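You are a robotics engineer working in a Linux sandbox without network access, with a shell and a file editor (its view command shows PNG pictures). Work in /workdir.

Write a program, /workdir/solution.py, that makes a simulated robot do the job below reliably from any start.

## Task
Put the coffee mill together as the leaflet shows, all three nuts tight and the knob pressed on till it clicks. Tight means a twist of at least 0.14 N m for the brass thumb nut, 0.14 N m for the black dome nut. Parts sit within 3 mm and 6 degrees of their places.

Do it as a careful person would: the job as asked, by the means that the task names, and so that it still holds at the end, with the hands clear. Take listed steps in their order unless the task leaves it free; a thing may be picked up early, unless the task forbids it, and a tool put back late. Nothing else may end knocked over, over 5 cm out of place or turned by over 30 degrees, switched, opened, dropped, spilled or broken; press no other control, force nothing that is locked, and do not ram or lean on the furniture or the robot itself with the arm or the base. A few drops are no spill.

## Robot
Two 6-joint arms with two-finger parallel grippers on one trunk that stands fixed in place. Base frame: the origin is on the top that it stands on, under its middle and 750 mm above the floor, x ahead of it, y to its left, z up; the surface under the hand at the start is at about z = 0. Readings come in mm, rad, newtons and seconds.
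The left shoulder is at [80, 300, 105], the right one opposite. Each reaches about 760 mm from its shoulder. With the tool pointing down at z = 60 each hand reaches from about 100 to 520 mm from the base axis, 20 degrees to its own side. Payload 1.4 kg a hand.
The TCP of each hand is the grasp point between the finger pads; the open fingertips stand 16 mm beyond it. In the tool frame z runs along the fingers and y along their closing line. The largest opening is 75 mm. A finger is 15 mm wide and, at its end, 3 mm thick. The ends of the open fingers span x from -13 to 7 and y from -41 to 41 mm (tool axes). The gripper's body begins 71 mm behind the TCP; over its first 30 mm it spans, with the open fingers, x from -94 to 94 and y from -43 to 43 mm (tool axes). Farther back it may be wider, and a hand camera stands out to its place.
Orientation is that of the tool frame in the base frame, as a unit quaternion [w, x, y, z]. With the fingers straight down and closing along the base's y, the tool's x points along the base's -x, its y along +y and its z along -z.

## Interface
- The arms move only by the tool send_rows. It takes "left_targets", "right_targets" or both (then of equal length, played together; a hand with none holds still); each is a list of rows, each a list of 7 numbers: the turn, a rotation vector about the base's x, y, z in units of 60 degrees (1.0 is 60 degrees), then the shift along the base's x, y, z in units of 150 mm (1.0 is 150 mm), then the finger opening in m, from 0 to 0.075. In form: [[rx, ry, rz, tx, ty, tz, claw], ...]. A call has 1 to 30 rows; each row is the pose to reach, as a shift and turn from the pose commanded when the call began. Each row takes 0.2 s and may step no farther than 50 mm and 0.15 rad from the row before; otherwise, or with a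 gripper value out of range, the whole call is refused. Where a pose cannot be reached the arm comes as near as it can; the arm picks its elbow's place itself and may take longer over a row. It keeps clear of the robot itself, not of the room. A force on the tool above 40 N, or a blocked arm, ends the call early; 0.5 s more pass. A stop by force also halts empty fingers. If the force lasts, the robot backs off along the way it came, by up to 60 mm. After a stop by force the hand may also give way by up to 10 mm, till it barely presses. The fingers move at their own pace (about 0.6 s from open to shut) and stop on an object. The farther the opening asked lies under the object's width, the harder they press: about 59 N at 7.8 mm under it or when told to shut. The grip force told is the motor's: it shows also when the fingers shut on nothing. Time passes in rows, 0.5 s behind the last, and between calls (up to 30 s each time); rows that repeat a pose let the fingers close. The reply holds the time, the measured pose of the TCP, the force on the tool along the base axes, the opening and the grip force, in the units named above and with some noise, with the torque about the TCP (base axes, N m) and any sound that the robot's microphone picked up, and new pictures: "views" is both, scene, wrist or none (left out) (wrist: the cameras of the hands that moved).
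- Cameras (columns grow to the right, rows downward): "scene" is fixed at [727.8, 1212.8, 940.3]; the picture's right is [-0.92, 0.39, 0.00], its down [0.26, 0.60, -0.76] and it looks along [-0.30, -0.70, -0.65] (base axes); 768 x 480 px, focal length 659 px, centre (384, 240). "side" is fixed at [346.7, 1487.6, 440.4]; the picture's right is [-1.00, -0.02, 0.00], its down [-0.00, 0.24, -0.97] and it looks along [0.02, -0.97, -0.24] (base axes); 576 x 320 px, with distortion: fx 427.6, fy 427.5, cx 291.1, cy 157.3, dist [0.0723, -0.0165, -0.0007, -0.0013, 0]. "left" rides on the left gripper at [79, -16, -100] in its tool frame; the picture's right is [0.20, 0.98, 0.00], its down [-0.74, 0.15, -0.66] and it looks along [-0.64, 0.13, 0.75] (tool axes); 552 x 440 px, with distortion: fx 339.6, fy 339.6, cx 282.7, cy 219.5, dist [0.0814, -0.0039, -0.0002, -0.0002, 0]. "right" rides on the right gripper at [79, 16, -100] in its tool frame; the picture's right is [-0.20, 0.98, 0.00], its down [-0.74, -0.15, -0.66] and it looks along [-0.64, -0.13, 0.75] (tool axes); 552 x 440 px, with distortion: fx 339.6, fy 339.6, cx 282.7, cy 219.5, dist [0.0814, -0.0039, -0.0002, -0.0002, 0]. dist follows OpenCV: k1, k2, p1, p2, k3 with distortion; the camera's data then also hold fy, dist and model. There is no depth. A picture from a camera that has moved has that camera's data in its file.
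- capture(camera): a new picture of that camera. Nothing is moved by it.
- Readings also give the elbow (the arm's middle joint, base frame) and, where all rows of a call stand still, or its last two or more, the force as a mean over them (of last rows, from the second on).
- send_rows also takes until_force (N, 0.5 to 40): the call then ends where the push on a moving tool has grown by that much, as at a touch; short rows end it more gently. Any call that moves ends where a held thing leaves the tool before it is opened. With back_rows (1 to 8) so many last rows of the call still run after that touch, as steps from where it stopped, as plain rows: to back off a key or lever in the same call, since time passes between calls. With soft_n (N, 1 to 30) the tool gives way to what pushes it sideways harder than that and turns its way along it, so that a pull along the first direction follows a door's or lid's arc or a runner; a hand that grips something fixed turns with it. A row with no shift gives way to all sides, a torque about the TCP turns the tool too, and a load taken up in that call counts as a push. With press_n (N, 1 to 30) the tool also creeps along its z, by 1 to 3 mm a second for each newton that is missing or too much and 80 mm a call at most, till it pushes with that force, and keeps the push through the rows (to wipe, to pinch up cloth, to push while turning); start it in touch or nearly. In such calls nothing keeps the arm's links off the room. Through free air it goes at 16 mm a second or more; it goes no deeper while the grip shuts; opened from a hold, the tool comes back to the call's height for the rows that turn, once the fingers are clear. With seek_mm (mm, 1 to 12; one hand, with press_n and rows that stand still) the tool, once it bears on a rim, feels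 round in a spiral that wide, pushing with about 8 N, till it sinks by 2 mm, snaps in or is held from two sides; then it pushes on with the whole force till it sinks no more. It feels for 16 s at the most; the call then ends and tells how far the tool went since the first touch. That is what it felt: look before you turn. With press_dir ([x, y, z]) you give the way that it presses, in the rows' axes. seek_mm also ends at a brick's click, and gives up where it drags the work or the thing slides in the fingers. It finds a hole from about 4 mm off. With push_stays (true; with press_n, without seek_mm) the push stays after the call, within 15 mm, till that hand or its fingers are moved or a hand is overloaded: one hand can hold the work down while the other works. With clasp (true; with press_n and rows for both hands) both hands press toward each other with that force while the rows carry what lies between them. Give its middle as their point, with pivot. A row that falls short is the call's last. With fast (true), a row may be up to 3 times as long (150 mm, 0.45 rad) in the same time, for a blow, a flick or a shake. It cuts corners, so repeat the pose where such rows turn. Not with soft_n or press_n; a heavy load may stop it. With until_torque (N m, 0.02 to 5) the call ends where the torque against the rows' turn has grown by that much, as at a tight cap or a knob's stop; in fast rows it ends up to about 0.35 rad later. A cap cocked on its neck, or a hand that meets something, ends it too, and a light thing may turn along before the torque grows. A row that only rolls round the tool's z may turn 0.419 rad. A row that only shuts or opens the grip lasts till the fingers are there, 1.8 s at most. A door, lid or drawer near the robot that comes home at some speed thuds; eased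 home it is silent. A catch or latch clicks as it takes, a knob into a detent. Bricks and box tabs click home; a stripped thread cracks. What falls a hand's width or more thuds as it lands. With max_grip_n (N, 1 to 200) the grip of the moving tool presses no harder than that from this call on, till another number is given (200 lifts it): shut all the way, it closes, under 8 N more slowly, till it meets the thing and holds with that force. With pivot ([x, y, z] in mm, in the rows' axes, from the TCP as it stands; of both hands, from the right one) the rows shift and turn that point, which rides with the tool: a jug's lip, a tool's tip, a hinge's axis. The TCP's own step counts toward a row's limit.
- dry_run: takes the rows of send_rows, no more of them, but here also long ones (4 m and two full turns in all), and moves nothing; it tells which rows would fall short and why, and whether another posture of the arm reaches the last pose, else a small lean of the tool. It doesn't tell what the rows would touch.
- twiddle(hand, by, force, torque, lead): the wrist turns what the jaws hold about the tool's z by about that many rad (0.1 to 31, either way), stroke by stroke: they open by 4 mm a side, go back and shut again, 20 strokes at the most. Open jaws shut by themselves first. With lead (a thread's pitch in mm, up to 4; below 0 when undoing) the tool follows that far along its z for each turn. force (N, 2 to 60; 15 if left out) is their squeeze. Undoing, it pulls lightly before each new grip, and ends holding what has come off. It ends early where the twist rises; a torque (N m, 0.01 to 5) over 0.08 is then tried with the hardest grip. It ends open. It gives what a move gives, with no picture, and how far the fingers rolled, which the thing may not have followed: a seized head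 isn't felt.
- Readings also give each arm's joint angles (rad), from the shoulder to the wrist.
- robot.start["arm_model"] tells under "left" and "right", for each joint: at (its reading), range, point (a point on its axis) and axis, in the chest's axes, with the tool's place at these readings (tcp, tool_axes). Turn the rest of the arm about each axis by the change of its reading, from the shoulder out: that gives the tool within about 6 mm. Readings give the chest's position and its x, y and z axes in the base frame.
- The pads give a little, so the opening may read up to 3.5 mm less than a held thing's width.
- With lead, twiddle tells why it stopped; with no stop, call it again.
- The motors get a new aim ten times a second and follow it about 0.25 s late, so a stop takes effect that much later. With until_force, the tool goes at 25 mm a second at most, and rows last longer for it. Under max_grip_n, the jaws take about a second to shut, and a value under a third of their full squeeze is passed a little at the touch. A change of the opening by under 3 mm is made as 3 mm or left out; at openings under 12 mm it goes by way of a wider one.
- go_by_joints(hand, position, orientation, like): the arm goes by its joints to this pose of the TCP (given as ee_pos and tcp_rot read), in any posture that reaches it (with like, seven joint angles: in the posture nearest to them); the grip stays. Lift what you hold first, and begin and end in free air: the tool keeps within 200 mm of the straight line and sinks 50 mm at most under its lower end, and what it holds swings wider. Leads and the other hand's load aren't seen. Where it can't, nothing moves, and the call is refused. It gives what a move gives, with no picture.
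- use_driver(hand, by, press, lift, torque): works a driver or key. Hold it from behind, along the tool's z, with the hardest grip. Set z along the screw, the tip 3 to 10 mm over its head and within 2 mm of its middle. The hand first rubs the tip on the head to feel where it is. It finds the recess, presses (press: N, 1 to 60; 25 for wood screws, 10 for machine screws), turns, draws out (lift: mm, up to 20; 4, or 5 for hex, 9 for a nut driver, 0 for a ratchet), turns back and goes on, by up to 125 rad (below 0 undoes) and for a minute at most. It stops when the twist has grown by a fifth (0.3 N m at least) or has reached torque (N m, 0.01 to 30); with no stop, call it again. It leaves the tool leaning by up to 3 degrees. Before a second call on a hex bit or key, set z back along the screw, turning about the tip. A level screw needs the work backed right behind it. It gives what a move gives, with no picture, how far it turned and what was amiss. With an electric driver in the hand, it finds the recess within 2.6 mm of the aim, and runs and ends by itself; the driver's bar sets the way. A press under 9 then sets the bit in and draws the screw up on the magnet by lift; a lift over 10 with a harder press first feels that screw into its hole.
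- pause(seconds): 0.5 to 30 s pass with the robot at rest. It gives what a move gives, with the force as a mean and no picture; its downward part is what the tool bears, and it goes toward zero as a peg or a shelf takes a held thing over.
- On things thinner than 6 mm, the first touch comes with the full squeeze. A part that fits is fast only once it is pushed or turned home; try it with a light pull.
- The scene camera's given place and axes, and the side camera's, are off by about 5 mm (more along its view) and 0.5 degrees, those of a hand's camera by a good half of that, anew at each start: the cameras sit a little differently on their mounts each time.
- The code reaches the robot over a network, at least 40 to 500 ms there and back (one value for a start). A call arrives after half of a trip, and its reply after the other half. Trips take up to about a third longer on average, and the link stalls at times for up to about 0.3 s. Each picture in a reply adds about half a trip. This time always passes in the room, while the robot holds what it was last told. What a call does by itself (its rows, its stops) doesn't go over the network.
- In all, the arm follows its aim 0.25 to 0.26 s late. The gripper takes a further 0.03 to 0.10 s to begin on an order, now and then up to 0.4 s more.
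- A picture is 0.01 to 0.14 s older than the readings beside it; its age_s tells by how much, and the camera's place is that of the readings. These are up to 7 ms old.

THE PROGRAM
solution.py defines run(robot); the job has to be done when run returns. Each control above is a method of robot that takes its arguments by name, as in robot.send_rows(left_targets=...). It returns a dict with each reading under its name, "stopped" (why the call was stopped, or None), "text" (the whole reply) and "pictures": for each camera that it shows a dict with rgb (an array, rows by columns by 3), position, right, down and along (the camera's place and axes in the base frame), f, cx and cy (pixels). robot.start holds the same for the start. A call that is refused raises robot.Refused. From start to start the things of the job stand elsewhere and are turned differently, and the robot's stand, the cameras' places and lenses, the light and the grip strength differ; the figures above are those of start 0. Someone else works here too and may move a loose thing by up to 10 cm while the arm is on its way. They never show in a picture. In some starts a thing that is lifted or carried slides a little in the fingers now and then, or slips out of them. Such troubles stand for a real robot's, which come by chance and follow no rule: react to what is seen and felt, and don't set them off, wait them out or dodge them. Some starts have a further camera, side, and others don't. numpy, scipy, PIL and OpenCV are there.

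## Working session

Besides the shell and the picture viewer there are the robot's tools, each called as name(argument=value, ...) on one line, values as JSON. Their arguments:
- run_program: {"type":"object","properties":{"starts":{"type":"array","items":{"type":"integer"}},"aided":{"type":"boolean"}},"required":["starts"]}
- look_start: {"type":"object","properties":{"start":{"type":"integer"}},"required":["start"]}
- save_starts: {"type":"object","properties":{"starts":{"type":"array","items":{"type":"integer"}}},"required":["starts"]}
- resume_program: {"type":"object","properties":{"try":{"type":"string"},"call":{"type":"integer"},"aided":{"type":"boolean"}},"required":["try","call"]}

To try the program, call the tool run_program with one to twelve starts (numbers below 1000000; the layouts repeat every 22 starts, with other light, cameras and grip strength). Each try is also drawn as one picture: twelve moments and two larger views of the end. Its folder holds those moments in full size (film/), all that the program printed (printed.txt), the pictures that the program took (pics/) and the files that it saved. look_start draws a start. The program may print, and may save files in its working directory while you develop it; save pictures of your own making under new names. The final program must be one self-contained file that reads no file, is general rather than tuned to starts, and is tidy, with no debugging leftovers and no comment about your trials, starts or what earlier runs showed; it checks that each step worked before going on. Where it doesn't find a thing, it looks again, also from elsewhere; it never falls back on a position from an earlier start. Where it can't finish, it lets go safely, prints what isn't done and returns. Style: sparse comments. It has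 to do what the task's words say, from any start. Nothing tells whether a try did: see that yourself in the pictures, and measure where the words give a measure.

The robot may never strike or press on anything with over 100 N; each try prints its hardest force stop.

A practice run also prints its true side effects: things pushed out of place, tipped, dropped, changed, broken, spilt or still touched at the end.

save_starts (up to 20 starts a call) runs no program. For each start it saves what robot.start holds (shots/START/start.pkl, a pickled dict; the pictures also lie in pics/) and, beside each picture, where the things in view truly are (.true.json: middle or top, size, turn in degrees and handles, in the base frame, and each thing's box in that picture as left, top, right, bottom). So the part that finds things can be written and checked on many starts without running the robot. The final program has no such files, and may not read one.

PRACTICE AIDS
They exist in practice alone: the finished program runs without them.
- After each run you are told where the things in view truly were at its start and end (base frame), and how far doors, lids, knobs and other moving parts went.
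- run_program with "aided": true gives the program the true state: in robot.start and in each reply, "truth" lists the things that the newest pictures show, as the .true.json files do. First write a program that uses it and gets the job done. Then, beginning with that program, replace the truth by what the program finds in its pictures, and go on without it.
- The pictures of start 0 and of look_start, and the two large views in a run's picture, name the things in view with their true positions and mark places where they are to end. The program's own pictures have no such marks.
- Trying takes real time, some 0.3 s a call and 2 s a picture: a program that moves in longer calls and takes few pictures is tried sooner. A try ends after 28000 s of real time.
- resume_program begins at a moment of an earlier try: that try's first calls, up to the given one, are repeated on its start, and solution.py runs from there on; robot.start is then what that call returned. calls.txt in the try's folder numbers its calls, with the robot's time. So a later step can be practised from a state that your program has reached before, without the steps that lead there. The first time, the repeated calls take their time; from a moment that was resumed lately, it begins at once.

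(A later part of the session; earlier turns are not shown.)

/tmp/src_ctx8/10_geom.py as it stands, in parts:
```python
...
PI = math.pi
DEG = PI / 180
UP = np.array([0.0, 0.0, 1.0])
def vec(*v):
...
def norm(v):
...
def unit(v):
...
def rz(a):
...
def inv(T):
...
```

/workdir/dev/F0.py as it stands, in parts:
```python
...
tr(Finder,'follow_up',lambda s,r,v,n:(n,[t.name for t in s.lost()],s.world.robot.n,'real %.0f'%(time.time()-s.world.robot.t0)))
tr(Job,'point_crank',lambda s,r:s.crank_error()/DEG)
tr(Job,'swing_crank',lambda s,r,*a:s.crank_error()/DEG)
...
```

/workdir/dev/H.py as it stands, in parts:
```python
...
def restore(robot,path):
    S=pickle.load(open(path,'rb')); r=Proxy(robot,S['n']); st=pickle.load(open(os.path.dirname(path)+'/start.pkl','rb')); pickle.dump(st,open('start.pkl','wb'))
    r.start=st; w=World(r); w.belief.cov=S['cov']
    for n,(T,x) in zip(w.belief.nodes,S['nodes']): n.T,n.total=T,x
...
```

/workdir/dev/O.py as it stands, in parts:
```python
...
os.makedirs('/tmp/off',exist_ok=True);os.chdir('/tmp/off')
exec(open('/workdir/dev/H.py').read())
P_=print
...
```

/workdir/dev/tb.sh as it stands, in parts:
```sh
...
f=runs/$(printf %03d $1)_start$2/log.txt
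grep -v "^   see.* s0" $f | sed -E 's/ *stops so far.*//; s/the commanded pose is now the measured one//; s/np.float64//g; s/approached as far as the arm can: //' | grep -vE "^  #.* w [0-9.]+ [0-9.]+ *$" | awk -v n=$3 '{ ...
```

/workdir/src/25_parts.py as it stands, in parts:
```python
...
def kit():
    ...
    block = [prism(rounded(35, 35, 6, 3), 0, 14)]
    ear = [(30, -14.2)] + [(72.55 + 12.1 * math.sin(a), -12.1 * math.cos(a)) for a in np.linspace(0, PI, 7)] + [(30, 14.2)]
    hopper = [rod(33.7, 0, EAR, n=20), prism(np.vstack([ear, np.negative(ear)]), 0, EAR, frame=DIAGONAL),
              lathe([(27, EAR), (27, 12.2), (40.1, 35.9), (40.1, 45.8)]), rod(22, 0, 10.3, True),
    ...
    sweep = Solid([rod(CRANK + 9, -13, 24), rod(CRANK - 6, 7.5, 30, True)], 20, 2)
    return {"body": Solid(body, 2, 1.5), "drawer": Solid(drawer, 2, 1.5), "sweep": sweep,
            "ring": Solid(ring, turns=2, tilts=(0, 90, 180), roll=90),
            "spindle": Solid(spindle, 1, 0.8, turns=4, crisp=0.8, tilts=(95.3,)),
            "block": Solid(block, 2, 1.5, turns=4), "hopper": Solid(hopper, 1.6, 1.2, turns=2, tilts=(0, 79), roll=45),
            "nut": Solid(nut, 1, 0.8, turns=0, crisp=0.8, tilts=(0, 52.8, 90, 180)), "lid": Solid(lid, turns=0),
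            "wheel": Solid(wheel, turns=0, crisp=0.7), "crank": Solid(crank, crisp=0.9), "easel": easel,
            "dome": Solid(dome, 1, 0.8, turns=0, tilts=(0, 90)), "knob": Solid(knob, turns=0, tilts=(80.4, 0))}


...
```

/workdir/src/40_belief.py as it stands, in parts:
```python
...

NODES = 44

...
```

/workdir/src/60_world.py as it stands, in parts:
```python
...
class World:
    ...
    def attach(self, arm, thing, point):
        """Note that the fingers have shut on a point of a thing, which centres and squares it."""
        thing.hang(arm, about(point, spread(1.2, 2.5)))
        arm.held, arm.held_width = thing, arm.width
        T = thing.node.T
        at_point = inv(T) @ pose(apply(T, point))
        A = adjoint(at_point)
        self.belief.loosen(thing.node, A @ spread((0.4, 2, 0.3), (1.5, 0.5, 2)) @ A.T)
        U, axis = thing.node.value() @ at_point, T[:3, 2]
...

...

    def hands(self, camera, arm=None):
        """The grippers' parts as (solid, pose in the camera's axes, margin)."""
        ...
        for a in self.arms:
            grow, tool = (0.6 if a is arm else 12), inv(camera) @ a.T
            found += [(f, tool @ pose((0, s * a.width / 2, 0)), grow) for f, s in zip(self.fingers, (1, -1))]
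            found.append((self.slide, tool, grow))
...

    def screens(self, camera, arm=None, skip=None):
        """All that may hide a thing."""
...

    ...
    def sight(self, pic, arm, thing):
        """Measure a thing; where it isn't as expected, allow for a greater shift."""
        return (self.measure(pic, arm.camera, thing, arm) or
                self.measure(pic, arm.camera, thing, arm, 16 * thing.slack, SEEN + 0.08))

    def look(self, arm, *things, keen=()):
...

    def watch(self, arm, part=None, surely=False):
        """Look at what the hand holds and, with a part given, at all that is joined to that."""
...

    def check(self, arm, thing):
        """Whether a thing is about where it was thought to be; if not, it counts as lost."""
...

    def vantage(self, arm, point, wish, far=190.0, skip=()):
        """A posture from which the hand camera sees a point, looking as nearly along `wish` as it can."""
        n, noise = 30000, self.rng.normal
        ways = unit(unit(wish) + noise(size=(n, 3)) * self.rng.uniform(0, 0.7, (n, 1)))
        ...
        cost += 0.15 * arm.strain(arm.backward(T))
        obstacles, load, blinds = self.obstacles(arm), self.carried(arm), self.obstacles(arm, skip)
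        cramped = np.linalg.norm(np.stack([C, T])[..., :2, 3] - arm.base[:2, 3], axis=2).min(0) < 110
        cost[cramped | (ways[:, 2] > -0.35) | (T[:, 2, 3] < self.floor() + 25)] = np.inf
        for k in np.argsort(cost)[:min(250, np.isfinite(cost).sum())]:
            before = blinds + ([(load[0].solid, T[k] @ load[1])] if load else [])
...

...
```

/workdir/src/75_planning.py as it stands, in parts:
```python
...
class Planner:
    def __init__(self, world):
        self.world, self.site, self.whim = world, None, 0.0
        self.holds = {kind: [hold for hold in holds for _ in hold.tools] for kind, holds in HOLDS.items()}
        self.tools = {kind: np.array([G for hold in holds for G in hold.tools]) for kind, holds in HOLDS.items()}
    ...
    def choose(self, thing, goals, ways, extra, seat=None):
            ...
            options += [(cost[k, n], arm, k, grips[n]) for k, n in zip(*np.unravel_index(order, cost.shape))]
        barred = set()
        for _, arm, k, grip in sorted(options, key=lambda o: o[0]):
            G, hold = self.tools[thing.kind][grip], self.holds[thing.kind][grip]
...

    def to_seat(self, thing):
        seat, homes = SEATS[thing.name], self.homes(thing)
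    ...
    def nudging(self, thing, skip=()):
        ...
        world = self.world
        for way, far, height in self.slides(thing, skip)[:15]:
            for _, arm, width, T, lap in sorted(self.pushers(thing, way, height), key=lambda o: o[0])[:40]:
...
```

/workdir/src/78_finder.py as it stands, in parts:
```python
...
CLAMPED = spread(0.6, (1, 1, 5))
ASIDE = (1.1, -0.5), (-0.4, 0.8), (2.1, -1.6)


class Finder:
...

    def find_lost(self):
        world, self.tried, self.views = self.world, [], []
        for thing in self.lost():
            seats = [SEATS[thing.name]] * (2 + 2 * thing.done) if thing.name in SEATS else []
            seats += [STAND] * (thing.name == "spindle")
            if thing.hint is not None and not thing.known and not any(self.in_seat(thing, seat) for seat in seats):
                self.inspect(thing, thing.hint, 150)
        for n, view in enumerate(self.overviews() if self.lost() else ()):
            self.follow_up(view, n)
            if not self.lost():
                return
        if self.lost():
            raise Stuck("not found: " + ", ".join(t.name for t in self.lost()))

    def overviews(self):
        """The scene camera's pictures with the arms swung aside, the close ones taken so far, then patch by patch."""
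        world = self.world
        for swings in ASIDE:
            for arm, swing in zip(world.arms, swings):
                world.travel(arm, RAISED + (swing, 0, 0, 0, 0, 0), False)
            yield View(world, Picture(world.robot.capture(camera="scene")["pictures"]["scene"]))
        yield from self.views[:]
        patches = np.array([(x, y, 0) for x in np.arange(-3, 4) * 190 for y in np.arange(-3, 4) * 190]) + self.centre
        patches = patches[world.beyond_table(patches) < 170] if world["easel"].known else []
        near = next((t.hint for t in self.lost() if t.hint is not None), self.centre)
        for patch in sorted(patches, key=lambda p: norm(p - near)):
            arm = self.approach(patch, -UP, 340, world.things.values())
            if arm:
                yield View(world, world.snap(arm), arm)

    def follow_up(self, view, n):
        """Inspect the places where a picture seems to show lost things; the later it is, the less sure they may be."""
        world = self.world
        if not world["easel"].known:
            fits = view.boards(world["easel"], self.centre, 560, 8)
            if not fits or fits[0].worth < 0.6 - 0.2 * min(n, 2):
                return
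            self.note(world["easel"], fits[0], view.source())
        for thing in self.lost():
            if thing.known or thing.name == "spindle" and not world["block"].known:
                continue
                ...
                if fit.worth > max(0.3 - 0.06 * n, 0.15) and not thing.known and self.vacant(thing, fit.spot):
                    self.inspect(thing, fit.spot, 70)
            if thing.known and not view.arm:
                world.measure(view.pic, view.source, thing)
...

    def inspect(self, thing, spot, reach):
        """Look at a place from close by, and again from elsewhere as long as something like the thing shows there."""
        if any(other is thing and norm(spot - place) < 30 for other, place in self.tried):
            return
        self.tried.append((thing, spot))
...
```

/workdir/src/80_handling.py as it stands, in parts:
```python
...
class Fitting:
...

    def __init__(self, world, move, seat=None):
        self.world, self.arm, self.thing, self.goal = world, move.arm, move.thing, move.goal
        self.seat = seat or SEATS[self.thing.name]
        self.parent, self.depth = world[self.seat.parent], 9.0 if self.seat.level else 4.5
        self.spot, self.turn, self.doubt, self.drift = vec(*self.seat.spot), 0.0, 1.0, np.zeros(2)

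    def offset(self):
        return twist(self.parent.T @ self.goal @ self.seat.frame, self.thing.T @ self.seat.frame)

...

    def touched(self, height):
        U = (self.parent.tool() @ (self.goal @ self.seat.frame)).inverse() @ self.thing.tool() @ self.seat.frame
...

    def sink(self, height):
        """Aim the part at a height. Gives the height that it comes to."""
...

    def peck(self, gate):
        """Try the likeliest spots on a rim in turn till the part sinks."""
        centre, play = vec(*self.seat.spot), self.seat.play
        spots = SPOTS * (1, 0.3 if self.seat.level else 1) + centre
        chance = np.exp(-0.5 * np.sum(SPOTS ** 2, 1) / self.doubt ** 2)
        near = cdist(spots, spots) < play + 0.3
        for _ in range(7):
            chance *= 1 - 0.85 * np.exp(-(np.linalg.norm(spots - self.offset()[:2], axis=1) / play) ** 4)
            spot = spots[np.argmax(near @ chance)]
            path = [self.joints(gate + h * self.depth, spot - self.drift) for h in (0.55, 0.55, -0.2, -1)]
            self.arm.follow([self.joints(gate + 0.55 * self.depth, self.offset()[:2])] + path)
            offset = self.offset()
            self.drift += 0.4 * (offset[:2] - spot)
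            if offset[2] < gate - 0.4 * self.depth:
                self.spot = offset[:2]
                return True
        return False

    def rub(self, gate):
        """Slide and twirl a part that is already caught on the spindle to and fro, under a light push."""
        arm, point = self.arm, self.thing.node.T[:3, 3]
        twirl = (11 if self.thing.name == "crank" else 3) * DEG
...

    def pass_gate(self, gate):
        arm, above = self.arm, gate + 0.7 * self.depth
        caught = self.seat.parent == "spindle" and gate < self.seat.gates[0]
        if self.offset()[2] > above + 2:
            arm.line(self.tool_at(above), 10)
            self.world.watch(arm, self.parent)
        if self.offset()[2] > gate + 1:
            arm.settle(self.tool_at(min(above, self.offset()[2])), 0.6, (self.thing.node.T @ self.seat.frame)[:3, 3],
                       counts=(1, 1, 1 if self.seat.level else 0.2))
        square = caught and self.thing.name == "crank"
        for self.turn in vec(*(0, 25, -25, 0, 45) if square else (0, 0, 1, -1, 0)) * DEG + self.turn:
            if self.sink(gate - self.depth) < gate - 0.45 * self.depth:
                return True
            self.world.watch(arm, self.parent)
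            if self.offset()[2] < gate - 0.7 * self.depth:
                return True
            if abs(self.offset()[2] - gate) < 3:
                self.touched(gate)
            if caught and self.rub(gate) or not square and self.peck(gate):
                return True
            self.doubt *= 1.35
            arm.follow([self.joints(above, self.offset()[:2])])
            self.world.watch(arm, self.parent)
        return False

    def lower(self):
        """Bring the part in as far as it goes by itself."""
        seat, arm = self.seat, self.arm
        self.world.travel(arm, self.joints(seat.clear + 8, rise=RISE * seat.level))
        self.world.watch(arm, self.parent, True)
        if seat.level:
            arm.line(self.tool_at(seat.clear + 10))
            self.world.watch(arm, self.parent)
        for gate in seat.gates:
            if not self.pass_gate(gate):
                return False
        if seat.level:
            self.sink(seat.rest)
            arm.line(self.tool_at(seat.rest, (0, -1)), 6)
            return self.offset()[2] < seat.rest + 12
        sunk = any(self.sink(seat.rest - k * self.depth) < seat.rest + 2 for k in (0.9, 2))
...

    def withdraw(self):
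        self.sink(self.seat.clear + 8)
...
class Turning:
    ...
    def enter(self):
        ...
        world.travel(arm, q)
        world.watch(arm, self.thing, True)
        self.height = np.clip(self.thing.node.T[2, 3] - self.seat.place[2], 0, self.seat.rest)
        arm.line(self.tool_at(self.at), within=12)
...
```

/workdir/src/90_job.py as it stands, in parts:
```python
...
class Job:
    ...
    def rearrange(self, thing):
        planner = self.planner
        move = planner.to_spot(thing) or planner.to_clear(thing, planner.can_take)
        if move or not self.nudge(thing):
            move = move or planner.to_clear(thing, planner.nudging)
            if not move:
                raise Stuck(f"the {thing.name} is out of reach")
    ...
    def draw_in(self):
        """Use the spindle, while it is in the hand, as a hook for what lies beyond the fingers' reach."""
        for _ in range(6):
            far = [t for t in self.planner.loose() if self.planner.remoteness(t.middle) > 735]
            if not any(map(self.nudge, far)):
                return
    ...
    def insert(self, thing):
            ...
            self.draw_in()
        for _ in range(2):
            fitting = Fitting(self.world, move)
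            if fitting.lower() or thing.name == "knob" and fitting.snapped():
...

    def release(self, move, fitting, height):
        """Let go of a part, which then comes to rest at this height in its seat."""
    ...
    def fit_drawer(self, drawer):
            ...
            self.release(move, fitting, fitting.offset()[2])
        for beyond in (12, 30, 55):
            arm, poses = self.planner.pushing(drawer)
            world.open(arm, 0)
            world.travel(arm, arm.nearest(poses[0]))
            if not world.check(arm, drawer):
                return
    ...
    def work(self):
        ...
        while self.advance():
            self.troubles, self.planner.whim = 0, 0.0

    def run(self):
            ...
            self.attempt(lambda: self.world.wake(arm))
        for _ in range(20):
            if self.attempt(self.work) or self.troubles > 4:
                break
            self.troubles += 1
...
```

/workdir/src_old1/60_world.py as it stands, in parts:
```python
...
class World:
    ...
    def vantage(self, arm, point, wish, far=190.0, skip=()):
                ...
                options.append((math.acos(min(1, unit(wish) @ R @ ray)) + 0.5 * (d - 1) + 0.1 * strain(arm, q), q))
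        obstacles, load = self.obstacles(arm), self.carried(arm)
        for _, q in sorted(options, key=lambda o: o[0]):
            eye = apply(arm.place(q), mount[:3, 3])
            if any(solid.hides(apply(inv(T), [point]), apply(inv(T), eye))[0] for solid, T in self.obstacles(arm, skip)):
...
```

```bash
cd /workdir/dev; cat > b2.py <<'E'
from V import *
import O,S
G=locate0.__globals__
for run,ckn,lo,hi in (('032_start292','body',170,260),('032_start305','body',80,200),('032_start307','body',75,170),('032_start289','body',90,170),('032_start303','body',105,190)):
    w,P=offj(run+'/ck_%s.pkl'%ckn);body=w['body'];res={f:[] for f in (.018,.0145,.012)};arm=w.left
    n0=0
    for n,c,pic,qs in pictures(run):
        if not lo<n<hi or c!='left' or n0>=8: continue
        arm.q=qs['left'];arm.width=40
        U=arm.camera().inverse()@body.tool();scr=w.hands(arm.camera().T,arm)
        G['FAINT']=.018
        f=locate0(pic,body.solid,U.T,w.belief.spread(U)+spread(3,1),scr,w.rng)
        if not f or f.part<.5 or f.score<.45: continue
        n0+=1
        for F in res:
            G['FAINT']=F
            a=Fit(pic,body.solid,f.T,f.T,spread(1,1),scr,(2.5,1.5,1.2,1))
            bad=[Fit(pic,body.solid,T,T,spread(3,2),scr,(2.5,1.5,1.2,1)).score for T in (f.T@flat(25,18,.3),f.T@flat(-22,20,-.4))]
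            res[F].append((a.score,np.mean(bad)))
    print(run,n0,{F:np.median(v,0) for F,v in res.items()},np.array(res[.018])[:,0])
E
python b2.py
```

```text
032_start292 4 {0.018: array([0.52, 0.14]), 0.0145: array([0.53, 0.16]), 0.012: array([0.54, 0.18])} [0.5  0.64 0.52 0.52]
numpy/_core/fromnumeric.py:3860: RuntimeWarning: Mean of empty slice.
  return _methods._mean(a, axis=axis, dtype=dtype,
numpy/_core/_methods.py:144: RuntimeWarning: invalid value encountered in scalar divide
  ret = ret.dtype.type(ret / rcount)
Traceback (most recent call last):
  File "/workdir/dev/b2.py", line 20, in <module>
    print(run,n0,{F:np.median(v,0) for F,v in res.items()},np.array(res[.018])[:,0])
                                                           ~~~~~~~~~~~~~~~~~~~^^^^^
IndexError: too many indices for array: array is 1-dimensional, but 2 were indexed
```

```bash
cd /workdir/dev; cat > b3.py <<'E'
from V import *
run='032_start292'
w,P=offj(run+'/ck_body.pkl');body=w['body'];T0=body.T;body.lose(body.middle)
ims=[]
for n,c,pic,qs in pictures(run):
    if not 186<n<260 or c!='left': continue
    arm=w.left;arm.q=qs['left'];arm.width=20;w.right.q=qs['right']
    C=apply(inv(arm.camera().T),body.middle)
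    if C[2]<0 or not pic.within(pic.project(C),60): continue
    v=View(w,pic,arm);fits=v.closely(body,body.hint,70)
    for f in fits[:1]:
        print(n,'score %.2f part %.2f worth %.2f flaw %.2f'%(f.score,f.part,f.worth,v.flaw(body,f.T,v.bare(body))),f6(twist(T0,f.place)).round(0))
        if len(ims)<6: ims.append(draw(pic,[(body.solid,f.T,v.screens(body))],1,label=n))
mont(ims,'/workdir/view/a.png',3,520,410)
E
python b3.py; cd ..; python - <<'E'
import re,glob,numpy as np,collections
for kind in ('body','drawer','hopper','crank'):
    H=collections.defaultdict(lambda:[0,0])
    for f in glob.glob('runs/03[12]_start*/log.txt'):
        for l in open(f):
            m=re.match(r'   see#(\d+) %s FAILED ([\d.]+) p([\d.]+) \[(.*)\]'%kind,l)
            if m:
                v=np.array(m[4].split(),float);H[int(float(m[2])*20)/20][int(np.abs(v[:3]).max()>3 or np.abs(v[3:]).max()>3)]+=1
    print(kind,sorted(H.items()))
E
```

```text
187 score 0.47 part 0.94 worth 0.06 flaw 0.41 [ -0.   1.  -0.   0.   0. -90.]
199 score 0.67 part 0.83 worth 0.60 flaw 0.05 [ 1.  0. -0.  1. -1.  0.]
201 score 0.57 part 0.86 worth 0.35 flaw 0.16 [ 3.  2. -4.  1. -1. -0.]
203 score 0.61 part 0.67 worth 0.44 flaw 0.13 [ 0.  1. -1. -0. -0. -0.]
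body [(0.3, [1, 1]), (0.35, [4, 1]), (0.4, [2, 1]), (0.45, [12, 2]), (0.5, [37, 4]), (0.55, [11, 0])]
drawer [(0.15, [0, 3]), (0.2, [1, 9]), (0.25, [4, 5]), (0.3, [3, 7]), (0.35, [0, 2]), (0.4, [1, 3]), (0.45, [4, 6]), (0.5, [79, 7]), (0.55, [19, 5])]
hopper [(0.0, [4, 0]), (0.05, [1, 0]), (0.1, [3, 3]), (0.15, [0, 4]), (0.25, [0, 1]), (0.3, [1, 0]), (0.35, [1, 0]), (0.4, [2, 0]), (0.45, [5, 4]), (0.5, [17, 3]), (0.55, [15, 2])]
crank [(0.0, [2, 0]), (0.05, [10, 5]), (0.1, [11, 12]), (0.15, [5, 11]), (0.2, [1, 5]), (0.25, [0, 9]), (0.3, [0, 3]), (0.35, [0, 3]), (0.4, [3, 1]), (0.45, [25, 4]), (0.5, [5, 1])]
```

View /workdir/view/a.png

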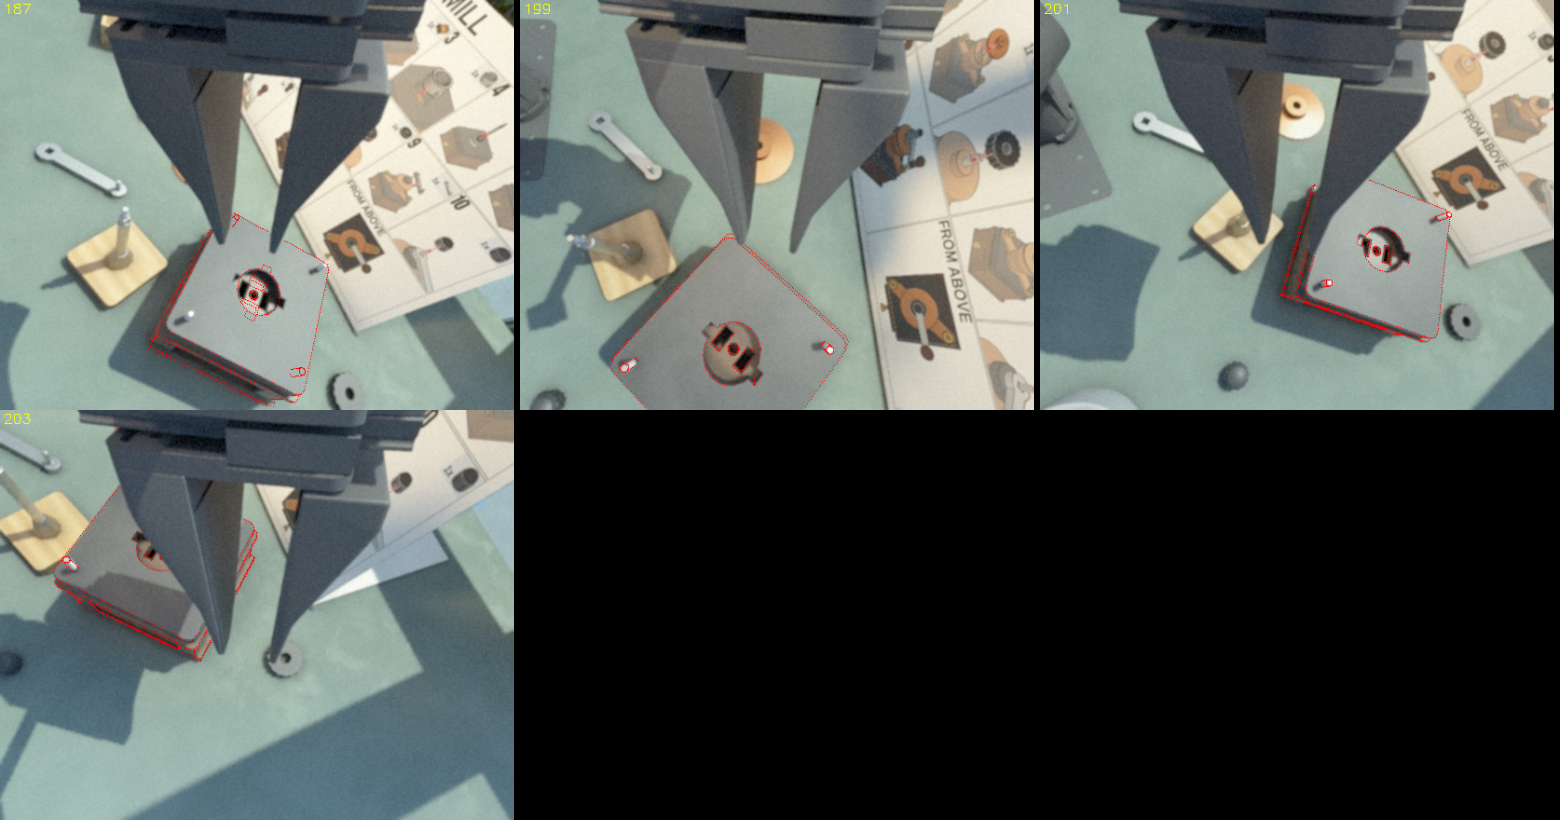

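```bash
cd /workdir; for f in runs/0{28,29,30,31,32}_start*/log.txt; do grep -A60 "TROUBLE.*slipped" $f | grep -E "TROUBLE.*slipped|^  note|^  in_seat" | sed -E "s/np.float64//g; s/array//g; s/work advance advance//" | awk -v f=${f:5:12} '/TROUBLE/{if(t)print f,t,"-> ?"; t=substr($0,23,105);next} t{print f,t,"->",substr($0,1,100);t=""} END{if(t)print f,t,"-> ?"}'; done | cut -c1-230; ls runs | grep -cE "^0(28|29|30|31|32)"
```

```text
028_start220 e ring slipped out of the fingers') call 92  fit insert lower travel follow play <genexpr> send send -> ?
028_start220 e wheel slipped out of the fingers') call 453  fit insert lower travel follow play <genexpr> send send -> ?
028_start220 e knob slipped out of the fingers') call 780 recover put_back put travel follow play <genexpr> send send -> ?
028_start220 e knob slipped out of the fingers') call 783  fit_knob insert fetch take grasp jaws send send -> ?
028_start222 e drawer slipped out of the fingers') call 50  fit_drawer insert lower travel follow play <genexpr> send  -> ?
028_start222 e wheel slipped out of the fingers') call 531  fit insert lower travel follow play <genexpr> send send -> ?
028_start228 e nut 1 slipped out of the fingers') call 210  fit_nut enter jaws send send -> ?
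028_start228 e knob slipped out of the fingers') call 1091 recover put_back put travel follow play <genexpr> send send -> ?
028_start228 e knob slipped out of the fingers') call 1095  fit_knob insert fetch take grasp travel park travel follow -> ?
028_start232 e drawer slipped out of the fingers') call 245  fit_drawer insert lower travel follow play <genexpr> send -> ?
028_start233 e hopper slipped out of the fingers') call 157  fit insert fetch rearrange shift take grasp jaws send sen -> ?
031_start267 e lid slipped out of the fingers') call 363  fit insert fetch take line follow play <genexpr> send send ->   note ('lid', 'worth 0.82', ([-90.,  79.,   7.]), 'yaw -5 tilt 0', (([ 1.,  2., -0.]), 135.0, 0))
031_start270 e wheel slipped out of the fingers') call 501  fit insert fetch take line follow play <genexpr> send send ->   note ('wheel', 'worth 0.64', ([376., -93.,   5.]), 'yaw -4 tilt 0', (([-6., -1., -0.]), 23.0, 0))
031_start272 e hopper slipped out of the fingers') call 304  fit insert fetch rearrange shift put line follow play <ge ->   note ('hopper', 'worth 0.71', ([464., 559.,  23.]), 'yaw 69 tilt 0', (([ 3., -4., -0.]), 68.0, 0))
031_start283 e nut 1 slipped out of the fingers') call 232  fit_nut insert lower travel follow play <genexpr> send sen ->   note ('nut 1', 'worth 0.86', ([588., 501.,   7.]), 'yaw 3 tilt 0', (([ 0., -0., -1.]), -56.0, 180)
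032_start296 hopper slipped out of the fingers') call 694  fit insert lower watch check travel follow play <genexpr> s -> ?
032_start303 nut 1 slipped out of the fingers') call 257  fit_nut insert lower travel follow play <genexpr> send send ->   note ('nut 1', 'worth 0.64', ([417., 528.,  10.]), 'yaw 126 tilt 53', (([-2., -1., -0.]), -133.0, 
032_start305 knob slipped out of the fingers') call 765  fit_knob press play <genexpr> send send ->   note ('knob', 'worth 0.64', ([ 177., -120.,   13.]), 'yaw 142 tilt 80', (([-2., -6.,  0.]), -117.0
032_start307 nut 1 slipped out of the fingers') call 274  fit_nut insert fetch take line follow play <genexpr> send se ->   note ('nut 1', 'worth 0.56', ([347., 362.,  11.]), 'yaw 21 tilt 90', (([10., -1.,  1.]), -67.0, 90
48
```

```bash
cd /workdir/dev; cat > b4.py <<'E'
from O import *
w,P=offj('032_start289/ck_survey.pkl');arm=w.left
for q in (RAISED,RAISED+(0,0,0,.2,0,0),RAISED+(0,-.2,.1,.25,0,0),RAISED+(0,-.3,.3,.15,0,0)):
    C=arm.forward(q)@arm.mount.T;T=arm.forward(q)
    print(q,arm.leeway(q),'tcp',T[:3,3]-arm.base[:3,3]*(1,1,0),'cam',C[:3,3]-arm.base[:3,3]*(1,1,0),'along',C[:3,2],'down',C[:3,1])
print(arm.lo,arm.hi)
E
python b4.py; grep -m3 -E "easel|follow_up" ../runs/032_start289/log.txt | cut -c1-200; grep -h "note ('easel'" ../runs/03[12]_start*/log.txt | cut -c1-140
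```

```text
[ 0.   -0.42  1.3   1.4   0.    0.  ] 0.13589000000000007 tcp [216.61   0.   358.56] cam [ 90.06 -15.42 362.02] along [ 0.99  0.13 -0.01] down [-0.02  0.15  0.99]
[ 0.   -0.42  1.3   1.6   0.    0.  ] -0.06410999999999989 tcp [175.82   0.   331.81] cam [ 52.49 -15.42 360.34] along [ 0.97  0.13 -0.2 ] down [0.18 0.15 0.97]
[ 0.   -0.62  1.4   1.65  0.    0.  ] -0.11410999999999993 tcp [119.81   0.   325.55] cam [ -4.8  -15.42 347.88] along [ 0.98  0.13 -0.15] down [0.13 0.15 0.98]
[ 0.   -0.72  1.6   1.55  0.    0.  ] -0.014109999999999845 tcp [120.07   0.   295.14] cam [ -4.54 -15.42 317.47] along [ 0.98  0.13 -0.15] down [0.13 0.15 0.98]
[-3.02 -1.54  0.36 -1.54 -1.54 -2.06] [2.58 2.06 3.05 1.54 1.54 2.06]
  follow_up (0, ['easel', 'body', 'drawer', 'hopper', 'lid', 'block', 'spindle', 'crank', 'ring', 'wheel', 'knob', 'dome', 'nut 1', 'nut 2'], 7, 'real 19')
  follow_up (1, ['easel', 'body', 'drawer', 'hopper', 'lid', 'block', 'spindle', 'crank', 'ring', 'wheel', 'knob', 'dome', 'nut 1', 'nut 2'], 10, 'real 33')
  note ('easel', 'worth 0.29', array([853., 490., 131.]), 'yaw -28 tilt 0', None)
  note ('easel', 'worth 0.72', array([634.,  96., 131.]), 'yaw -131 tilt 0', None)
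  note ('easel', 'worth 1.01', array([463., -25., 131.]), 'yaw -136 tilt 0', None)
  note ('easel', 'worth 1.01', array([546., -11., 131.]), 'yaw -134 tilt 0', None)
  note ('easel', 'worth 0.87', array([515., 165., 131.]), 'yaw -89 tilt 0', None)
  note ('easel', 'worth 1.13', array([525., -31., 131.]), 'yaw -131 tilt 0', None)
  note ('easel', 'worth 1.07', array([570., -18., 131.]), 'yaw -131 tilt 0', None)
  note ('easel', 'worth 1.11', array([545., 273., 131.]), 'yaw -80 tilt 0', None)
  note ('easel', 'worth 1.11', array([537., 356., 131.]), 'yaw -97 tilt 0', None)
  note ('easel', 'worth 1.13', array([550., 380., 131.]), 'yaw -91 tilt 0', None)
  note ('easel', 'worth 1.13', array([506.,  69., 131.]), 'yaw -140 tilt 0', None)
  note ('easel', 'worth 1.16', array([512.,  10., 131.]), 'yaw -133 tilt 0', None)
  note ('easel', 'worth 1.06', array([604.,  21., 131.]), 'yaw -130 tilt 0', None)
  note ('easel', 'worth 1.13', array([585., 360., 131.]), 'yaw -89 tilt 0', None)
  note ('easel', 'worth 1.04', array([598., 106., 131.]), 'yaw -128 tilt 0', None)
  note ('easel', 'worth 0.29', array([853., 490., 131.]), 'yaw -28 tilt 0', None)
  note ('easel', 'worth 1.11', array([560., 276., 131.]), 'yaw -95 tilt 0', None)
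  note ('easel', 'worth 0.67', array([535., 163., 131.]), 'yaw -89 tilt 0', None)
  note ('easel', 'worth 1.01', array([526., 266., 131.]), 'yaw -93 tilt 0', None)
  note ('easel', 'worth 1.16', array([562., -21., 131.]), 'yaw -131 tilt 0', None)
  note ('easel', 'worth 1.14', array([551., -43., 131.]), 'yaw -132 tilt 0', None)
  note ('easel', 'worth 1.14', array([565., 343., 131.]), 'yaw -92 tilt 0', None)
  note ('easel', 'worth 1.13', array([521., 380., 131.]), 'yaw -91 tilt 0', None)
  note ('easel', 'worth 1.15', array([520.,  49., 131.]), 'yaw -140 tilt 0', None)
  note ('easel', 'worth 1.13', array([512., -14., 131.]), 'yaw -133 tilt 0', None)
```

```bash
cd /workdir; cp -r src /tmp/src_032; cat > /tmp/e1.py <<'E'
import sys; sys.path.insert(0,'/workdir/dev')
from ed import *
# parts
sub('src/25_parts.py','''    return {"body": Solid(body, 2, 1.5), "drawer": Solid(drawer, 2, 1.5), "sweep": sweep,''','''    return {"body": Solid(body, 2, 1.5, crisp=0.8), "drawer": Solid(drawer, 2, 1.5, crisp=0.85), "sweep": sweep,''')
sub('src/25_parts.py','''            "block": Solid(block, 2, 1.5, turns=4), "hopper": Solid(hopper, 1.6, 1.2, turns=2, tilts=(0, 79), roll=45),
''','''            "block": Solid(block, 2, 1.5, turns=4),
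            "hopper": Solid(hopper, 1.6, 1.2, turns=2, crisp=0.9, tilts=(0, 79), roll=45),
''')
sub('src/25_parts.py','''    ear = [(30, -14.2)] + [(72.55 + 12.1 * math.sin(a), -12.1 * math.cos(a)) for a in np.linspace(0, PI, 7)] + [(30, 14.2)]
''','''    ear = [(30, -14.2), *circle(12.1, 12, 72.55, 0, -PI / 2)[:7], (30, 14.2)]
''')
sub('src/40_belief.py','NODES = 44','NODES = 35')
# world
sub('src/60_world.py','''        thing.hang(arm, about(point, spread(1.2, 2.5)))
        arm.held, arm.held_width = thing, arm.width
        T = thing.node.T
        at_point = inv(T) @ pose(apply(T, point))
        A = adjoint(at_point)
''','''        T = inv(arm.T) @ thing.T
        at_point = inv(T) @ pose(apply(T, point))
        A = adjoint(at_point)
        thing.hang(arm, A @ spread((1.2, 0.5, 1.2), (1, 2.5, 1.2)) @ A.T)
        arm.held, arm.held_width = thing, arm.width
''')
sub('src/60_world.py','''            grow, tool = (0.6 if a is arm else 12), inv(camera) @ a.T
''','''            grow, tool = 0.6 if a is arm else 1.5 if a.held else 12, inv(camera) @ a.T
''')
sub('src/60_world.py','''        return (self.measure(pic, arm.camera, thing, arm) or
                self.measure(pic, arm.camera, thing, arm, 16 * thing.slack, SEEN + 0.08))
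''','''        fit = self.measure(pic, arm.camera, thing, arm)
        for times in (16, 64) if thing is arm.held and thing.solid.radius > 35 else (16,):
            fit = fit or self.measure(pic, arm.camera, thing, arm, times * thing.slack, SEEN + 0.08)
        return fit
''')
between('src/60_world.py','    def watch(self','    def check(self','''    def watch(self, arm, part=None, keenly=False, eye=None):
        """Look at what a hand holds and at all that is joined to a part. Gives whether each of the two showed."""
        root = part and part.root
        joined = [t for t in self.things.values() if t.on(root) and not (t.name == "ring" and self["hopper"].done)]
        fits = self.look(eye or arm, *joined, keen=[part] * keenly + [arm.held] * bool(eye))
        proofs = joined if part is root or part.name == "spindle" else [part]
        return bool(fits.get(arm.held)), any(map(fits.get, proofs))

    def watch_across(self, arm, part, point):
        """The same with the other hand's camera as well, from the side. Gives whether the part showed."""
        eye, held = self.other(arm), arm.held
        own, toward = unit(point - arm.camera().T[:3, 3]), bearing(point - eye.base[:3, 3])
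        skip = [t for t in self.things.values() if t is held or t.solid.distance(apply(inv(t.T), [point]))[0] < 8]
        wishes = [unit(rz(toward + turn) @ (1, 0, -0.5)) for turn in (0, 0.9, -0.9, 1.8, -1.8)]
        views = (self.vantage(eye, point, wish, 140 + held.solid.radius, skip, own) for wish in wishes)
        q = next((q for q in views if q is not None), None)
        if q is None:
            return False
        self.travel(eye, q, False)
        self.belief.loosen(held.node, about(held.solid.middle, spread(1.5, 1.5)))
        self.watch(arm, part)
        found = self.watch(arm, part, True, eye)[1]
        self.park(eye)
        return found

    def confirm(self, arm, part):
        sought = part.root if part.name == "spindle" else part
        if not self.check(arm, sought):
            raise Stuck(f"the {sought.name} is not where it was")

''')
sub('src/60_world.py','''    def vantage(self, arm, point, wish, far=190.0, skip=()):
        """A posture from which the hand camera sees a point, looking as nearly along `wish` as it can."""
''','''    def vantage(self, arm, point, wish, far=190.0, skip=(), across=UP):
        """A posture from which the hand camera sees a point: as nearly along `wish` as it can, not along `across`."""
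''')
sub('src/60_world.py','''        obstacles, load, blinds = self.obstacles(arm), self.carried(arm), self.obstacles(arm, skip)
''','''        obstacles, load = self.obstacles(arm), self.carried(arm)
        blinds = self.obstacles(arm, skip) + [part[:2] for part in self.hand(self.other(arm))]
''')
sub('src/60_world.py','''        cost[cramped | (ways[:, 2] > -0.35) | (T[:, 2, 3] < self.floor() + 25)] = np.inf
''','''        cost[cramped | (ways[:, 2] > -0.35) | (ways @ across > 0.65) | (T[:, 2, 3] < self.floor() + 25)] = np.inf
''')
between('src/60_world.py','    def hands(self','    def screens(self','''    def hand(self, arm):
        fingers = [(f, arm.T @ pose((0, s * arm.width / 2, 0))) for f, s in zip(self.fingers, (1, -1))]
        return fingers + [(self.slide, arm.T)]

    def hands(self, camera, arm=None):
        """The grippers' parts as (solid, pose in the camera's axes, margin)."""
        return [(solid, inv(camera) @ T, 0.6 if a is arm else 1.5 if a.held else 12)
                for a in self.arms for solid, T in self.hand(a)]

''')
sub('src/60_world.py','[part[:2] for part in self.hand(self.other(arm))]','self.hand(self.other(arm))')
# finder
sub('src/78_finder.py','ASIDE = (1.1, -0.5), (-0.4, 0.8), (2.1, -1.6)\n','ASIDE = (1.1, -0.5), (-0.4, 0.8), (2.1, -1.6)\nLOOKOUT = vec(0, -0.45, 1.62, 1.48, 0, 0)\n')
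between('src/78_finder.py','    def find_lost(self','        for thing in self.lost():\n            if thing.known or thing.name == "spindle"','''    def find_lost(self):
        world, self.tried, self.views = self.world, [], []
        scenes, again = itertools.tee(self.scenes())
        if not world["easel"].known:
            self.find_easel(again)
        for thing in self.lost():
            seats = [SEATS[thing.name]] * (8 if thing.done else 2) if thing.name in SEATS else []
            seats += [STAND] * (thing.name == "spindle")
            if thing.hint is not None and not thing.known and not any(self.in_seat(thing, seat) for seat in seats):
                self.inspect(thing, thing.hint, 150)
        for n, view in enumerate(itertools.chain(scenes, self.close_ups()) if self.lost() else ()):
            self.follow_up(view, n)
            if not self.lost():
                return
        if self.lost():
            raise Stuck("not found: " + ", ".join(t.name for t in self.lost()))

    def scenes(self):
        """The scene camera's pictures, with the arms swung aside in several ways."""
        world = self.world
        for swings in ASIDE:
            for arm, swing in zip(world.arms, swings):
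                world.travel(arm, RAISED + (swing, 0, 0, 0, 0, 0), False)
            yield View(world, Picture(world.robot.capture(camera="scene")["pictures"]["scene"]))

    def lookouts(self):
        """Pictures all round from a hand that stays drawn in and aloft."""
        world, arm = self.world, self.world.left
        for swing in (-0.4, -0.8, 0, 0.4, -1.2, 0.8):
            world.travel(arm, LOOKOUT + (swing, 0, 0, 0, 0, 0))
            yield View(world, world.snap(arm), arm)

    def close_ups(self):
        """The close pictures taken so far, then the table patch by patch."""
        world = self.world
        yield from self.views[:]
        patches = np.array([(x, y, 0) for x in range(-3, 4) for y in range(-3, 4)]) * 190 + self.centre
        near = next((t.hint for t in self.lost() if t.hint is not None), self.centre)
        for patch in sorted(patches[world.beyond_table(patches) < 170], key=lambda p: norm(p - near)):
            arm = self.approach(patch, -UP, 340, world.things.values())
            if arm:
                yield View(world, world.snap(arm), arm)

    def find_easel(self, scenes):
        """Find the leaflet, which stands high, before the hands reach out anywhere."""
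        easel, found = self.world["easel"], []
        for view in itertools.chain(scenes, self.lookouts()):
            found += [(fit.worth, fit, view) for fit in view.boards(easel, self.centre, 560, 8)[:1]]
            if found and found[-1][0] > 0.8:
                break
        worth, fit, view = max(found, key=lambda f: f[0], default=(0, None, None))
        if worth < 0.4:
            raise Stuck("not found: the leaflet")
        self.note(easel, fit, view.source())

    def follow_up(self, view, n):
        """Inspect the places where a picture seems to show lost things; the later it is, the less sure they may be."""
        world = self.world
''')
sub('src/78_finder.py','''        if any(other is thing and norm(spot - place) < 30 for other, place in self.tried):
''','''        if sum(other is thing and norm(spot - place) < 30 for other, place in self.tried) > again:
''')
sub('src/78_finder.py','''    def inspect(self, thing, spot, reach):
''','''    def inspect(self, thing, spot, reach, again=0):
''')
sub('src/78_finder.py','''                    self.inspect(thing, fit.spot, 70)
''','''                    self.inspect(thing, fit.spot, 70, 2 * (fit.worth > SURE))
''')
# planner
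sub('src/75_planning.py','''        self.world, self.site, self.whim = world, None, 0.0
''','''        self.world, self.site, self.whim, self.shunned = world, None, 0.0, []
''')
between('src/75_planning.py','        barred = set()\n','    def to_seat(self','''        barred, best, least = set(), None, np.inf
        for cost, arm, k, grip in sorted(options, key=lambda o: o[0]):
            G, hold = self.tools[thing.kind][grip], self.holds[thing.kind][grip]
            key = arm, *np.round((ways[k][0] @ G)[:3].ravel() * 20)
            if cost >= least or key in barred or (arm, grip) in barred:
                continue
            path = self.passage(arm, thing, ways[k], grip, obstacles)
            if path and seat:
                cost += max(10 - self.world.room(arm, path[:1], hold.opening, None, obstacles, -50, True), 0) / 4
                cost += 2 * sum(norm(twist(T, ways[k][0] @ G)[3:]) < 0.5 for T in self.shunned)
            if path and cost < least:
                if not arm.allowed(takes[arm][grip][1][::-1], hold.opening):
                    key = arm, grip
                elif arm.allowed(path[::-1], hold.opening):
                    best, least = Move(arm, thing, hold, G, goals[k]), cost
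            barred.add(key)
        return best

''')
sub('src/75_planning.py','self.slides(thing, skip)[:15]:','self.slides(thing, skip)[:40]:')
# fitting
between('src/80_handling.py','    def __init__(self, world, move, seat=None):','    def offset(self','''    def __init__(self, world, move, seat=None):
        self.world, self.arm, self.thing, self.goal = world, move.arm, move.thing, move.goal
        self.seat = seat or SEATS[self.thing.name]
        self.parent, self.depth = world[self.seat.parent], 9.0 if self.seat.level else 4.5
        self.spot, self.turn, self.doubt, self.drift = vec(*self.seat.spot), 0.0, 1.0, np.zeros(2)
        self.swings, self.misses = self.parent.name == "crank", []

''')
between('src/80_handling.py','    def touched(self','    def sink(self','''    def look(self, keenly=False, across=False, touch=None):
        """Refine where the part and its seat are, also by the height of a touch. Gives whether each showed."""
        world, before, seen = self.world, self.offset()[:2], None
        if self.swings:
            world.belief.loosen(self.parent.node, spread(0, (0, 0, 2)))
        if across:
            point = apply(self.thing.T @ self.seat.frame, -2 * UP)
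            seen = True, world.watch_across(self.arm, self.parent, point)
        else:
            seen = world.watch(self.arm, self.parent, keenly or self.swings)
        if touch is not None and -0.7 * self.depth < self.offset()[2] - touch < 3:
            U = (self.parent.tool() @ (self.goal @ self.seat.frame)).inverse() @ self.thing.tool() @ self.seat.frame
            world.belief.tell(U, pose(U.T[:3, 3] * (1, 1, 0) + touch * UP, U.T[:3, :3]), (FREE, FREE, 0.5), FREE)
        self.misses = [spot + self.offset()[:2] - before for spot in self.misses]
        return seen

''')
between('src/80_handling.py','    def peck(self','    def rub(self','''    def peck(self, gate):
        """Try the likeliest spots on a rim in turn till the part sinks."""
        centre, play = vec(*self.seat.spot), self.seat.play
        spots = SPOTS * (1, 0.3 if self.seat.level else 1) + centre
        prior, near = (1 + np.sum(SPOTS ** 2, 1) / (4 * self.doubt ** 2)) ** -3, cdist(spots, spots) < play + 0.3
        for n in range(7):
            if self.swings and n:
                self.look()
            self.misses.append(self.offset()[:2])
            chance = prior * np.prod(1 - 0.8 * np.exp(-(cdist(spots, self.misses) / play) ** 4), 1)
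            spot = spots[np.argmax(near @ chance)]
            path = [self.joints(gate + h * self.depth, spot - self.drift) for h in (0.55, 0.55, -0.2, -1)]
            self.arm.follow([self.joints(gate + 0.55 * self.depth, self.offset()[:2])] + path)
            offset = self.offset()
            self.drift += 0.4 * (offset[:2] - spot)
            if offset[2] < gate - 0.4 * self.depth:
                self.spot = offset[:2]
                return True
        return False

''')
between('src/80_handling.py','    def pass_gate(self','    def withdraw(self','''    def pass_gate(self, gate):
        arm, above, self.misses = self.arm, gate + 0.7 * self.depth, []
        caught = self.seat.parent == "spindle" and gate < self.seat.gates[0]
        if self.offset()[2] > above + 2:
            arm.line(self.tool_at(above), 10)
            self.look()
        square = caught and self.thing.name == "crank"
        for n, self.turn in enumerate(vec(*(0, 25, -25, 0, 45) if square else (0, 0, 1, -1, 0)) * DEG + self.turn):
            if self.offset()[2] > gate + 1:
                arm.settle(self.tool_at(min(above, self.offset()[2])), 0.6,
                           (self.thing.node.T @ self.seat.frame)[:3, 3], counts=(1, 1, 1 if self.seat.level else 0.2))
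            if self.sink(gate - self.depth) < gate - 0.45 * self.depth:
                return True
            self.look(touch=gate)
            if self.offset()[2] < gate - 0.7 * self.depth:
                return True
            if caught and self.rub(gate) or not square and self.peck(gate):
                return True
            self.doubt *= 1.2
            arm.follow([self.joints(above, self.offset()[:2])])
            self.look(across=n % 2 == 0 and n < 4 and not caught)
        return False

    def lower(self, wary=False):
        """Bring the part in as far as it goes by itself; if wary, after a look from the side."""
        seat, arm = self.seat, self.arm
        self.world.travel(arm, self.joints(seat.clear + 8, rise=RISE * seat.level))
        seen = self.look(keenly=True)
        if (wary or not all(seen)) and not self.look(across=True)[1] and not seen[1]:
            self.world.confirm(arm, self.parent)
        if seat.level:
            arm.line(self.tool_at(seat.clear + 10))
            self.look()
        if not all(map(self.pass_gate, seat.gates)):
            return False
        if seat.level:
            self.sink(seat.rest)
            arm.line(self.tool_at(seat.rest, (0, -1)), 6)
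            return self.offset()[2] < seat.rest + 12
        sunk = any(self.sink(seat.rest - k * self.depth) < seat.rest + 2 for k in (0.9, 2))
        if self.swings:
            self.look()
        return sunk and norm(self.offset()[:2]) < 5.5

''')
sub('src/80_handling.py','''        world.watch(arm, self.thing, True)
''','''        if not world.watch(arm, self.thing, True)[1]:
            world.confirm(arm, self.thing)
''')
# job
between('src/90_job.py','        for _ in range(2):\n            fitting = Fitting(self.world, move)','    def release(self','''        for wary in (thing.name == "knob", True):
            fitting = Fitting(self.world, move)
            if fitting.lower(wary) or thing.name == "knob" and fitting.snapped():
                return move, fitting
            fitting.withdraw()
        self.planner.shunned.append(move.arm.T)
        raise Stuck(f"the {thing.name} does not go in")

''')
sub('src/90_job.py','''            self.troubles, self.planner.whim = 0, 0.0
''','''            self.troubles, self.planner.whim, self.planner.shunned = 0, 0.0, []
''')
sub('src/90_job.py','''        for _ in range(20):
            if self.attempt(self.work) or self.troubles > 4:
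''','''        for _ in range(30):
            if self.attempt(self.work) or self.troubles > 6:
''')
sub('src/90_job.py','''            far = [t for t in self.planner.loose() if self.planner.remoteness(t.middle) > 735]
''','''            far = [t for t in self.planner.loose() if self.planner.remoteness(t.middle) > 735]
''')
sub('src/90_job.py','''        for beyond in (12, 30, 55):
            arm, poses = self.planner.pushing(drawer)
''','''        for beyond in (12, 30, 55):
            if not drawer.known:
                return
            arm, poses = self.planner.pushing(drawer)
''')
E
python /tmp/e1.py; grep -n "add(" src/*.py | grep -v "barred\|np.add"; grep -B3 -A12 "out of reach')" runs/03[12]_start*/log.txt | grep -E "TROUBLE|nudging" | cut -c1-220 | head
```

```text
src/40_belief.py:43:    def add(self, cov, T=None):
src/50_arm.py:51:        self.errors = [belief.add(spread(mm, deg)) for mm, deg in (
src/50_arm.py:54:        self.sag = belief.add(spread(vec(0.25, 0.6, 0.5) * DEG, (0.5, 0.6, 0.6)))
src/50_arm.py:55:        self.wander = belief.add(WANDER)
src/50_arm.py:61:        self.mount = belief.add(spread((1.9, 1.9, 3.5), 0.35), mount)
src/60_world.py:17:        self.node, self.parent, self.known, self.done = belief.add(ON_TABLE), None, False, False
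src/60_world.py:125:        self.scene = self.belief.add(spread((4, 4, 8), 0.5), Picture(robot.start["pictures"]["scene"]).given)
runs/031_start267/log.txt:!! TROUBLE Stuck('the knob is out of reach') call 945 work advance advance fit_knob insert fetch rearrange
runs/031_start267/log.txt:!! TROUBLE Stuck('the knob is out of reach') call 947 work advance advance fit_knob insert fetch rearrange
runs/031_start267/log.txt:!! TROUBLE Stuck('the knob is out of reach') call 947 work advance advance fit_knob insert fetch rearrange
runs/031_start267/log.txt:!! TROUBLE Stuck('the knob is out of reach') call 947 work advance advance fit_knob insert fetch rearrange
runs/031_start267/log.txt:!! TROUBLE Stuck('the knob is out of reach') call 947 work advance advance fit_knob insert fetch rearrange
runs/031_start270/log.txt:!! TROUBLE Stuck('the crank is out of reach') call 548 work advance advance fit insert fetch rearrange
runs/031_start270/log.txt:!! TROUBLE Stuck('the crank is out of reach') call 550 work advance advance fit insert fetch rearrange
runs/031_start270/log.txt:!! TROUBLE Stuck('the crank is out of reach') call 550 work advance advance fit insert fetch rearrange
runs/031_start270/log.txt:!! TROUBLE Stuck('the crank is out of reach') call 550 work advance advance fit insert fetch rearrange
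runs/031_start270/log.txt:!! TROUBLE Stuck('the crank is out of reach') call 550 work advance advance fit insert fetch rearrange
```

```bash
cd /workdir; cat > /tmp/e2.py <<'E'
import sys; sys.path.insert(0,'/workdir/dev')
from ed import *
sub('src/90_job.py','''        for _ in range(6):
            far = [t for t in self.planner.loose() if self.planner.remoteness(t.middle) > 735]
''','''        planner = self.planner
        for _ in range(6):
            far = [t for t in planner.loose() if planner.remoteness(t.middle) > 690]
            far = [t for t in far if planner.remoteness(t.middle) > 735 or not planner.can_take(t, planner.loose())]
''')
sub('src/60_world.py','''        q = next((q for q in views if q is not None), None)
        if q is None:
            return False
        self.travel(eye, q, False)
''','''        try:
            self.travel(eye, next((q for q in views if q is not None), None), False)
        except Stuck:
            self.park(eye)
            return False
''')
sub('dev/H.py',"w.belief.cov=S['cov']","w.belief.cov=S['cov'][:6*NODES,:6*NODES].copy()")
sub('dev/F0.py',"tr(Job,'point_crank'","""look0=Fitting.look
def look(s,keenly=False,across=False,touch=None):
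    a=s.offset();r=look0(s,keenly,across,touch)
    if across: P_('  ACROSS',s.thing.name,r,f6(a).round(1),'->',f6(s.offset()).round(1),s.world.robot.n)
    return r
Fitting.look=look
boards0=View.boards
def boards(s,*a):
    r=boards0(s,*a);P_('  boards',s.arm and s.arm.name,[(round(f.worth,2),f.place[:2,3].round(),round(yaw_of(f.place)/DEG)) for f in r[:2]]);return r
View.boards=boards
tr(Job,'point_crank'""")
E
python /tmp/e2.py; cd dev; cat > b5.py <<'E'
from V import *
run='032_start292'
w,P=offj(run+'/ck_body.pkl');d=w['drawer'];arm=w.left;w.robot.n=0
for n,c,pic,qs in pictures(run):
    if n not in (160,166,169,170,172,174,177): continue
    arm.q=qs['left'];arm.width=20 if n==160 else 9
    if n==166: w.attach(arm,d,vec(0,-3.95,35))
    t=time.time();f=w.sight(pic,arm,d);print(n,'%.1fs'%(time.time()-t))
E
python b5.py
```

```text
   see#0 drawer s0.61 p0.79 inn [ 1.8 -0.7  0.6 -0.1 -0.3  0.1] 
160 0.7s
166 0.9s
169 1.9s
170 0.9s
172 1.1s
174 1.0s
177 0.9s
```

```bash
cd /workdir/dev; cat > b5.py <<'E'
from V import *
run='032_start292'
w,P=offj(run+'/ck_body.pkl');d=w['drawer'];arm=w.left;w.robot.n=0
A=pickle.load(open('/workdir/runs/'+run+'/arm.pkl','rb'));k=next(i for i,a in enumerate(A) if a[7]=='drawer')
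ims=[]
for n,c,pic,qs in pictures(run):
    if n not in (160,166,169,170,172,174,177): continue
    if n==166: arm.q=A[k][2];arm.width=9;w.attach(arm,d,vec(0,-3.95,35))
    arm.q=qs['left'];arm.width=20 if n==160 else 9
    t=time.time();f=w.sight(pic,arm,d);print(n,'%.1fs'%(time.time()-t))
E
python b5.py
```

```text
   see#0 drawer s0.61 p0.79 inn [ 1.8 -0.7  0.6 -0.1 -0.3  0.1] 
160 0.7s
   see#0 drawer s0.65 p0.70 inn [-0.9 -0.2  0.7 -0.1 -0.1 -0.1] 
166 0.3s
   see#0 drawer s0.66 p0.72 inn [-2.1 -0.3 -6.9 -0.8  0.2 -0.3] MOVED
169 0.2s
   see#0 drawer s0.66 p0.72 inn [ 0.3  0.2 -0.7  0.   0.1 -0.1] 
170 0.2s
   see#0 drawer s0.58 p0.73 inn [ 0.1 -0.5  0.2 -0.3 -0.1 -0.3] 
172 0.3s
   see#0 drawer s0.59 p0.72 inn [-0.2 -0.4  0.5 -0.2 -0.  -0.1] 
174 0.2s
   see#0 drawer s0.67 p0.72 inn [ 0.3  0.2 -1.   0.5  0.3  0.3] 
177 0.2s
```

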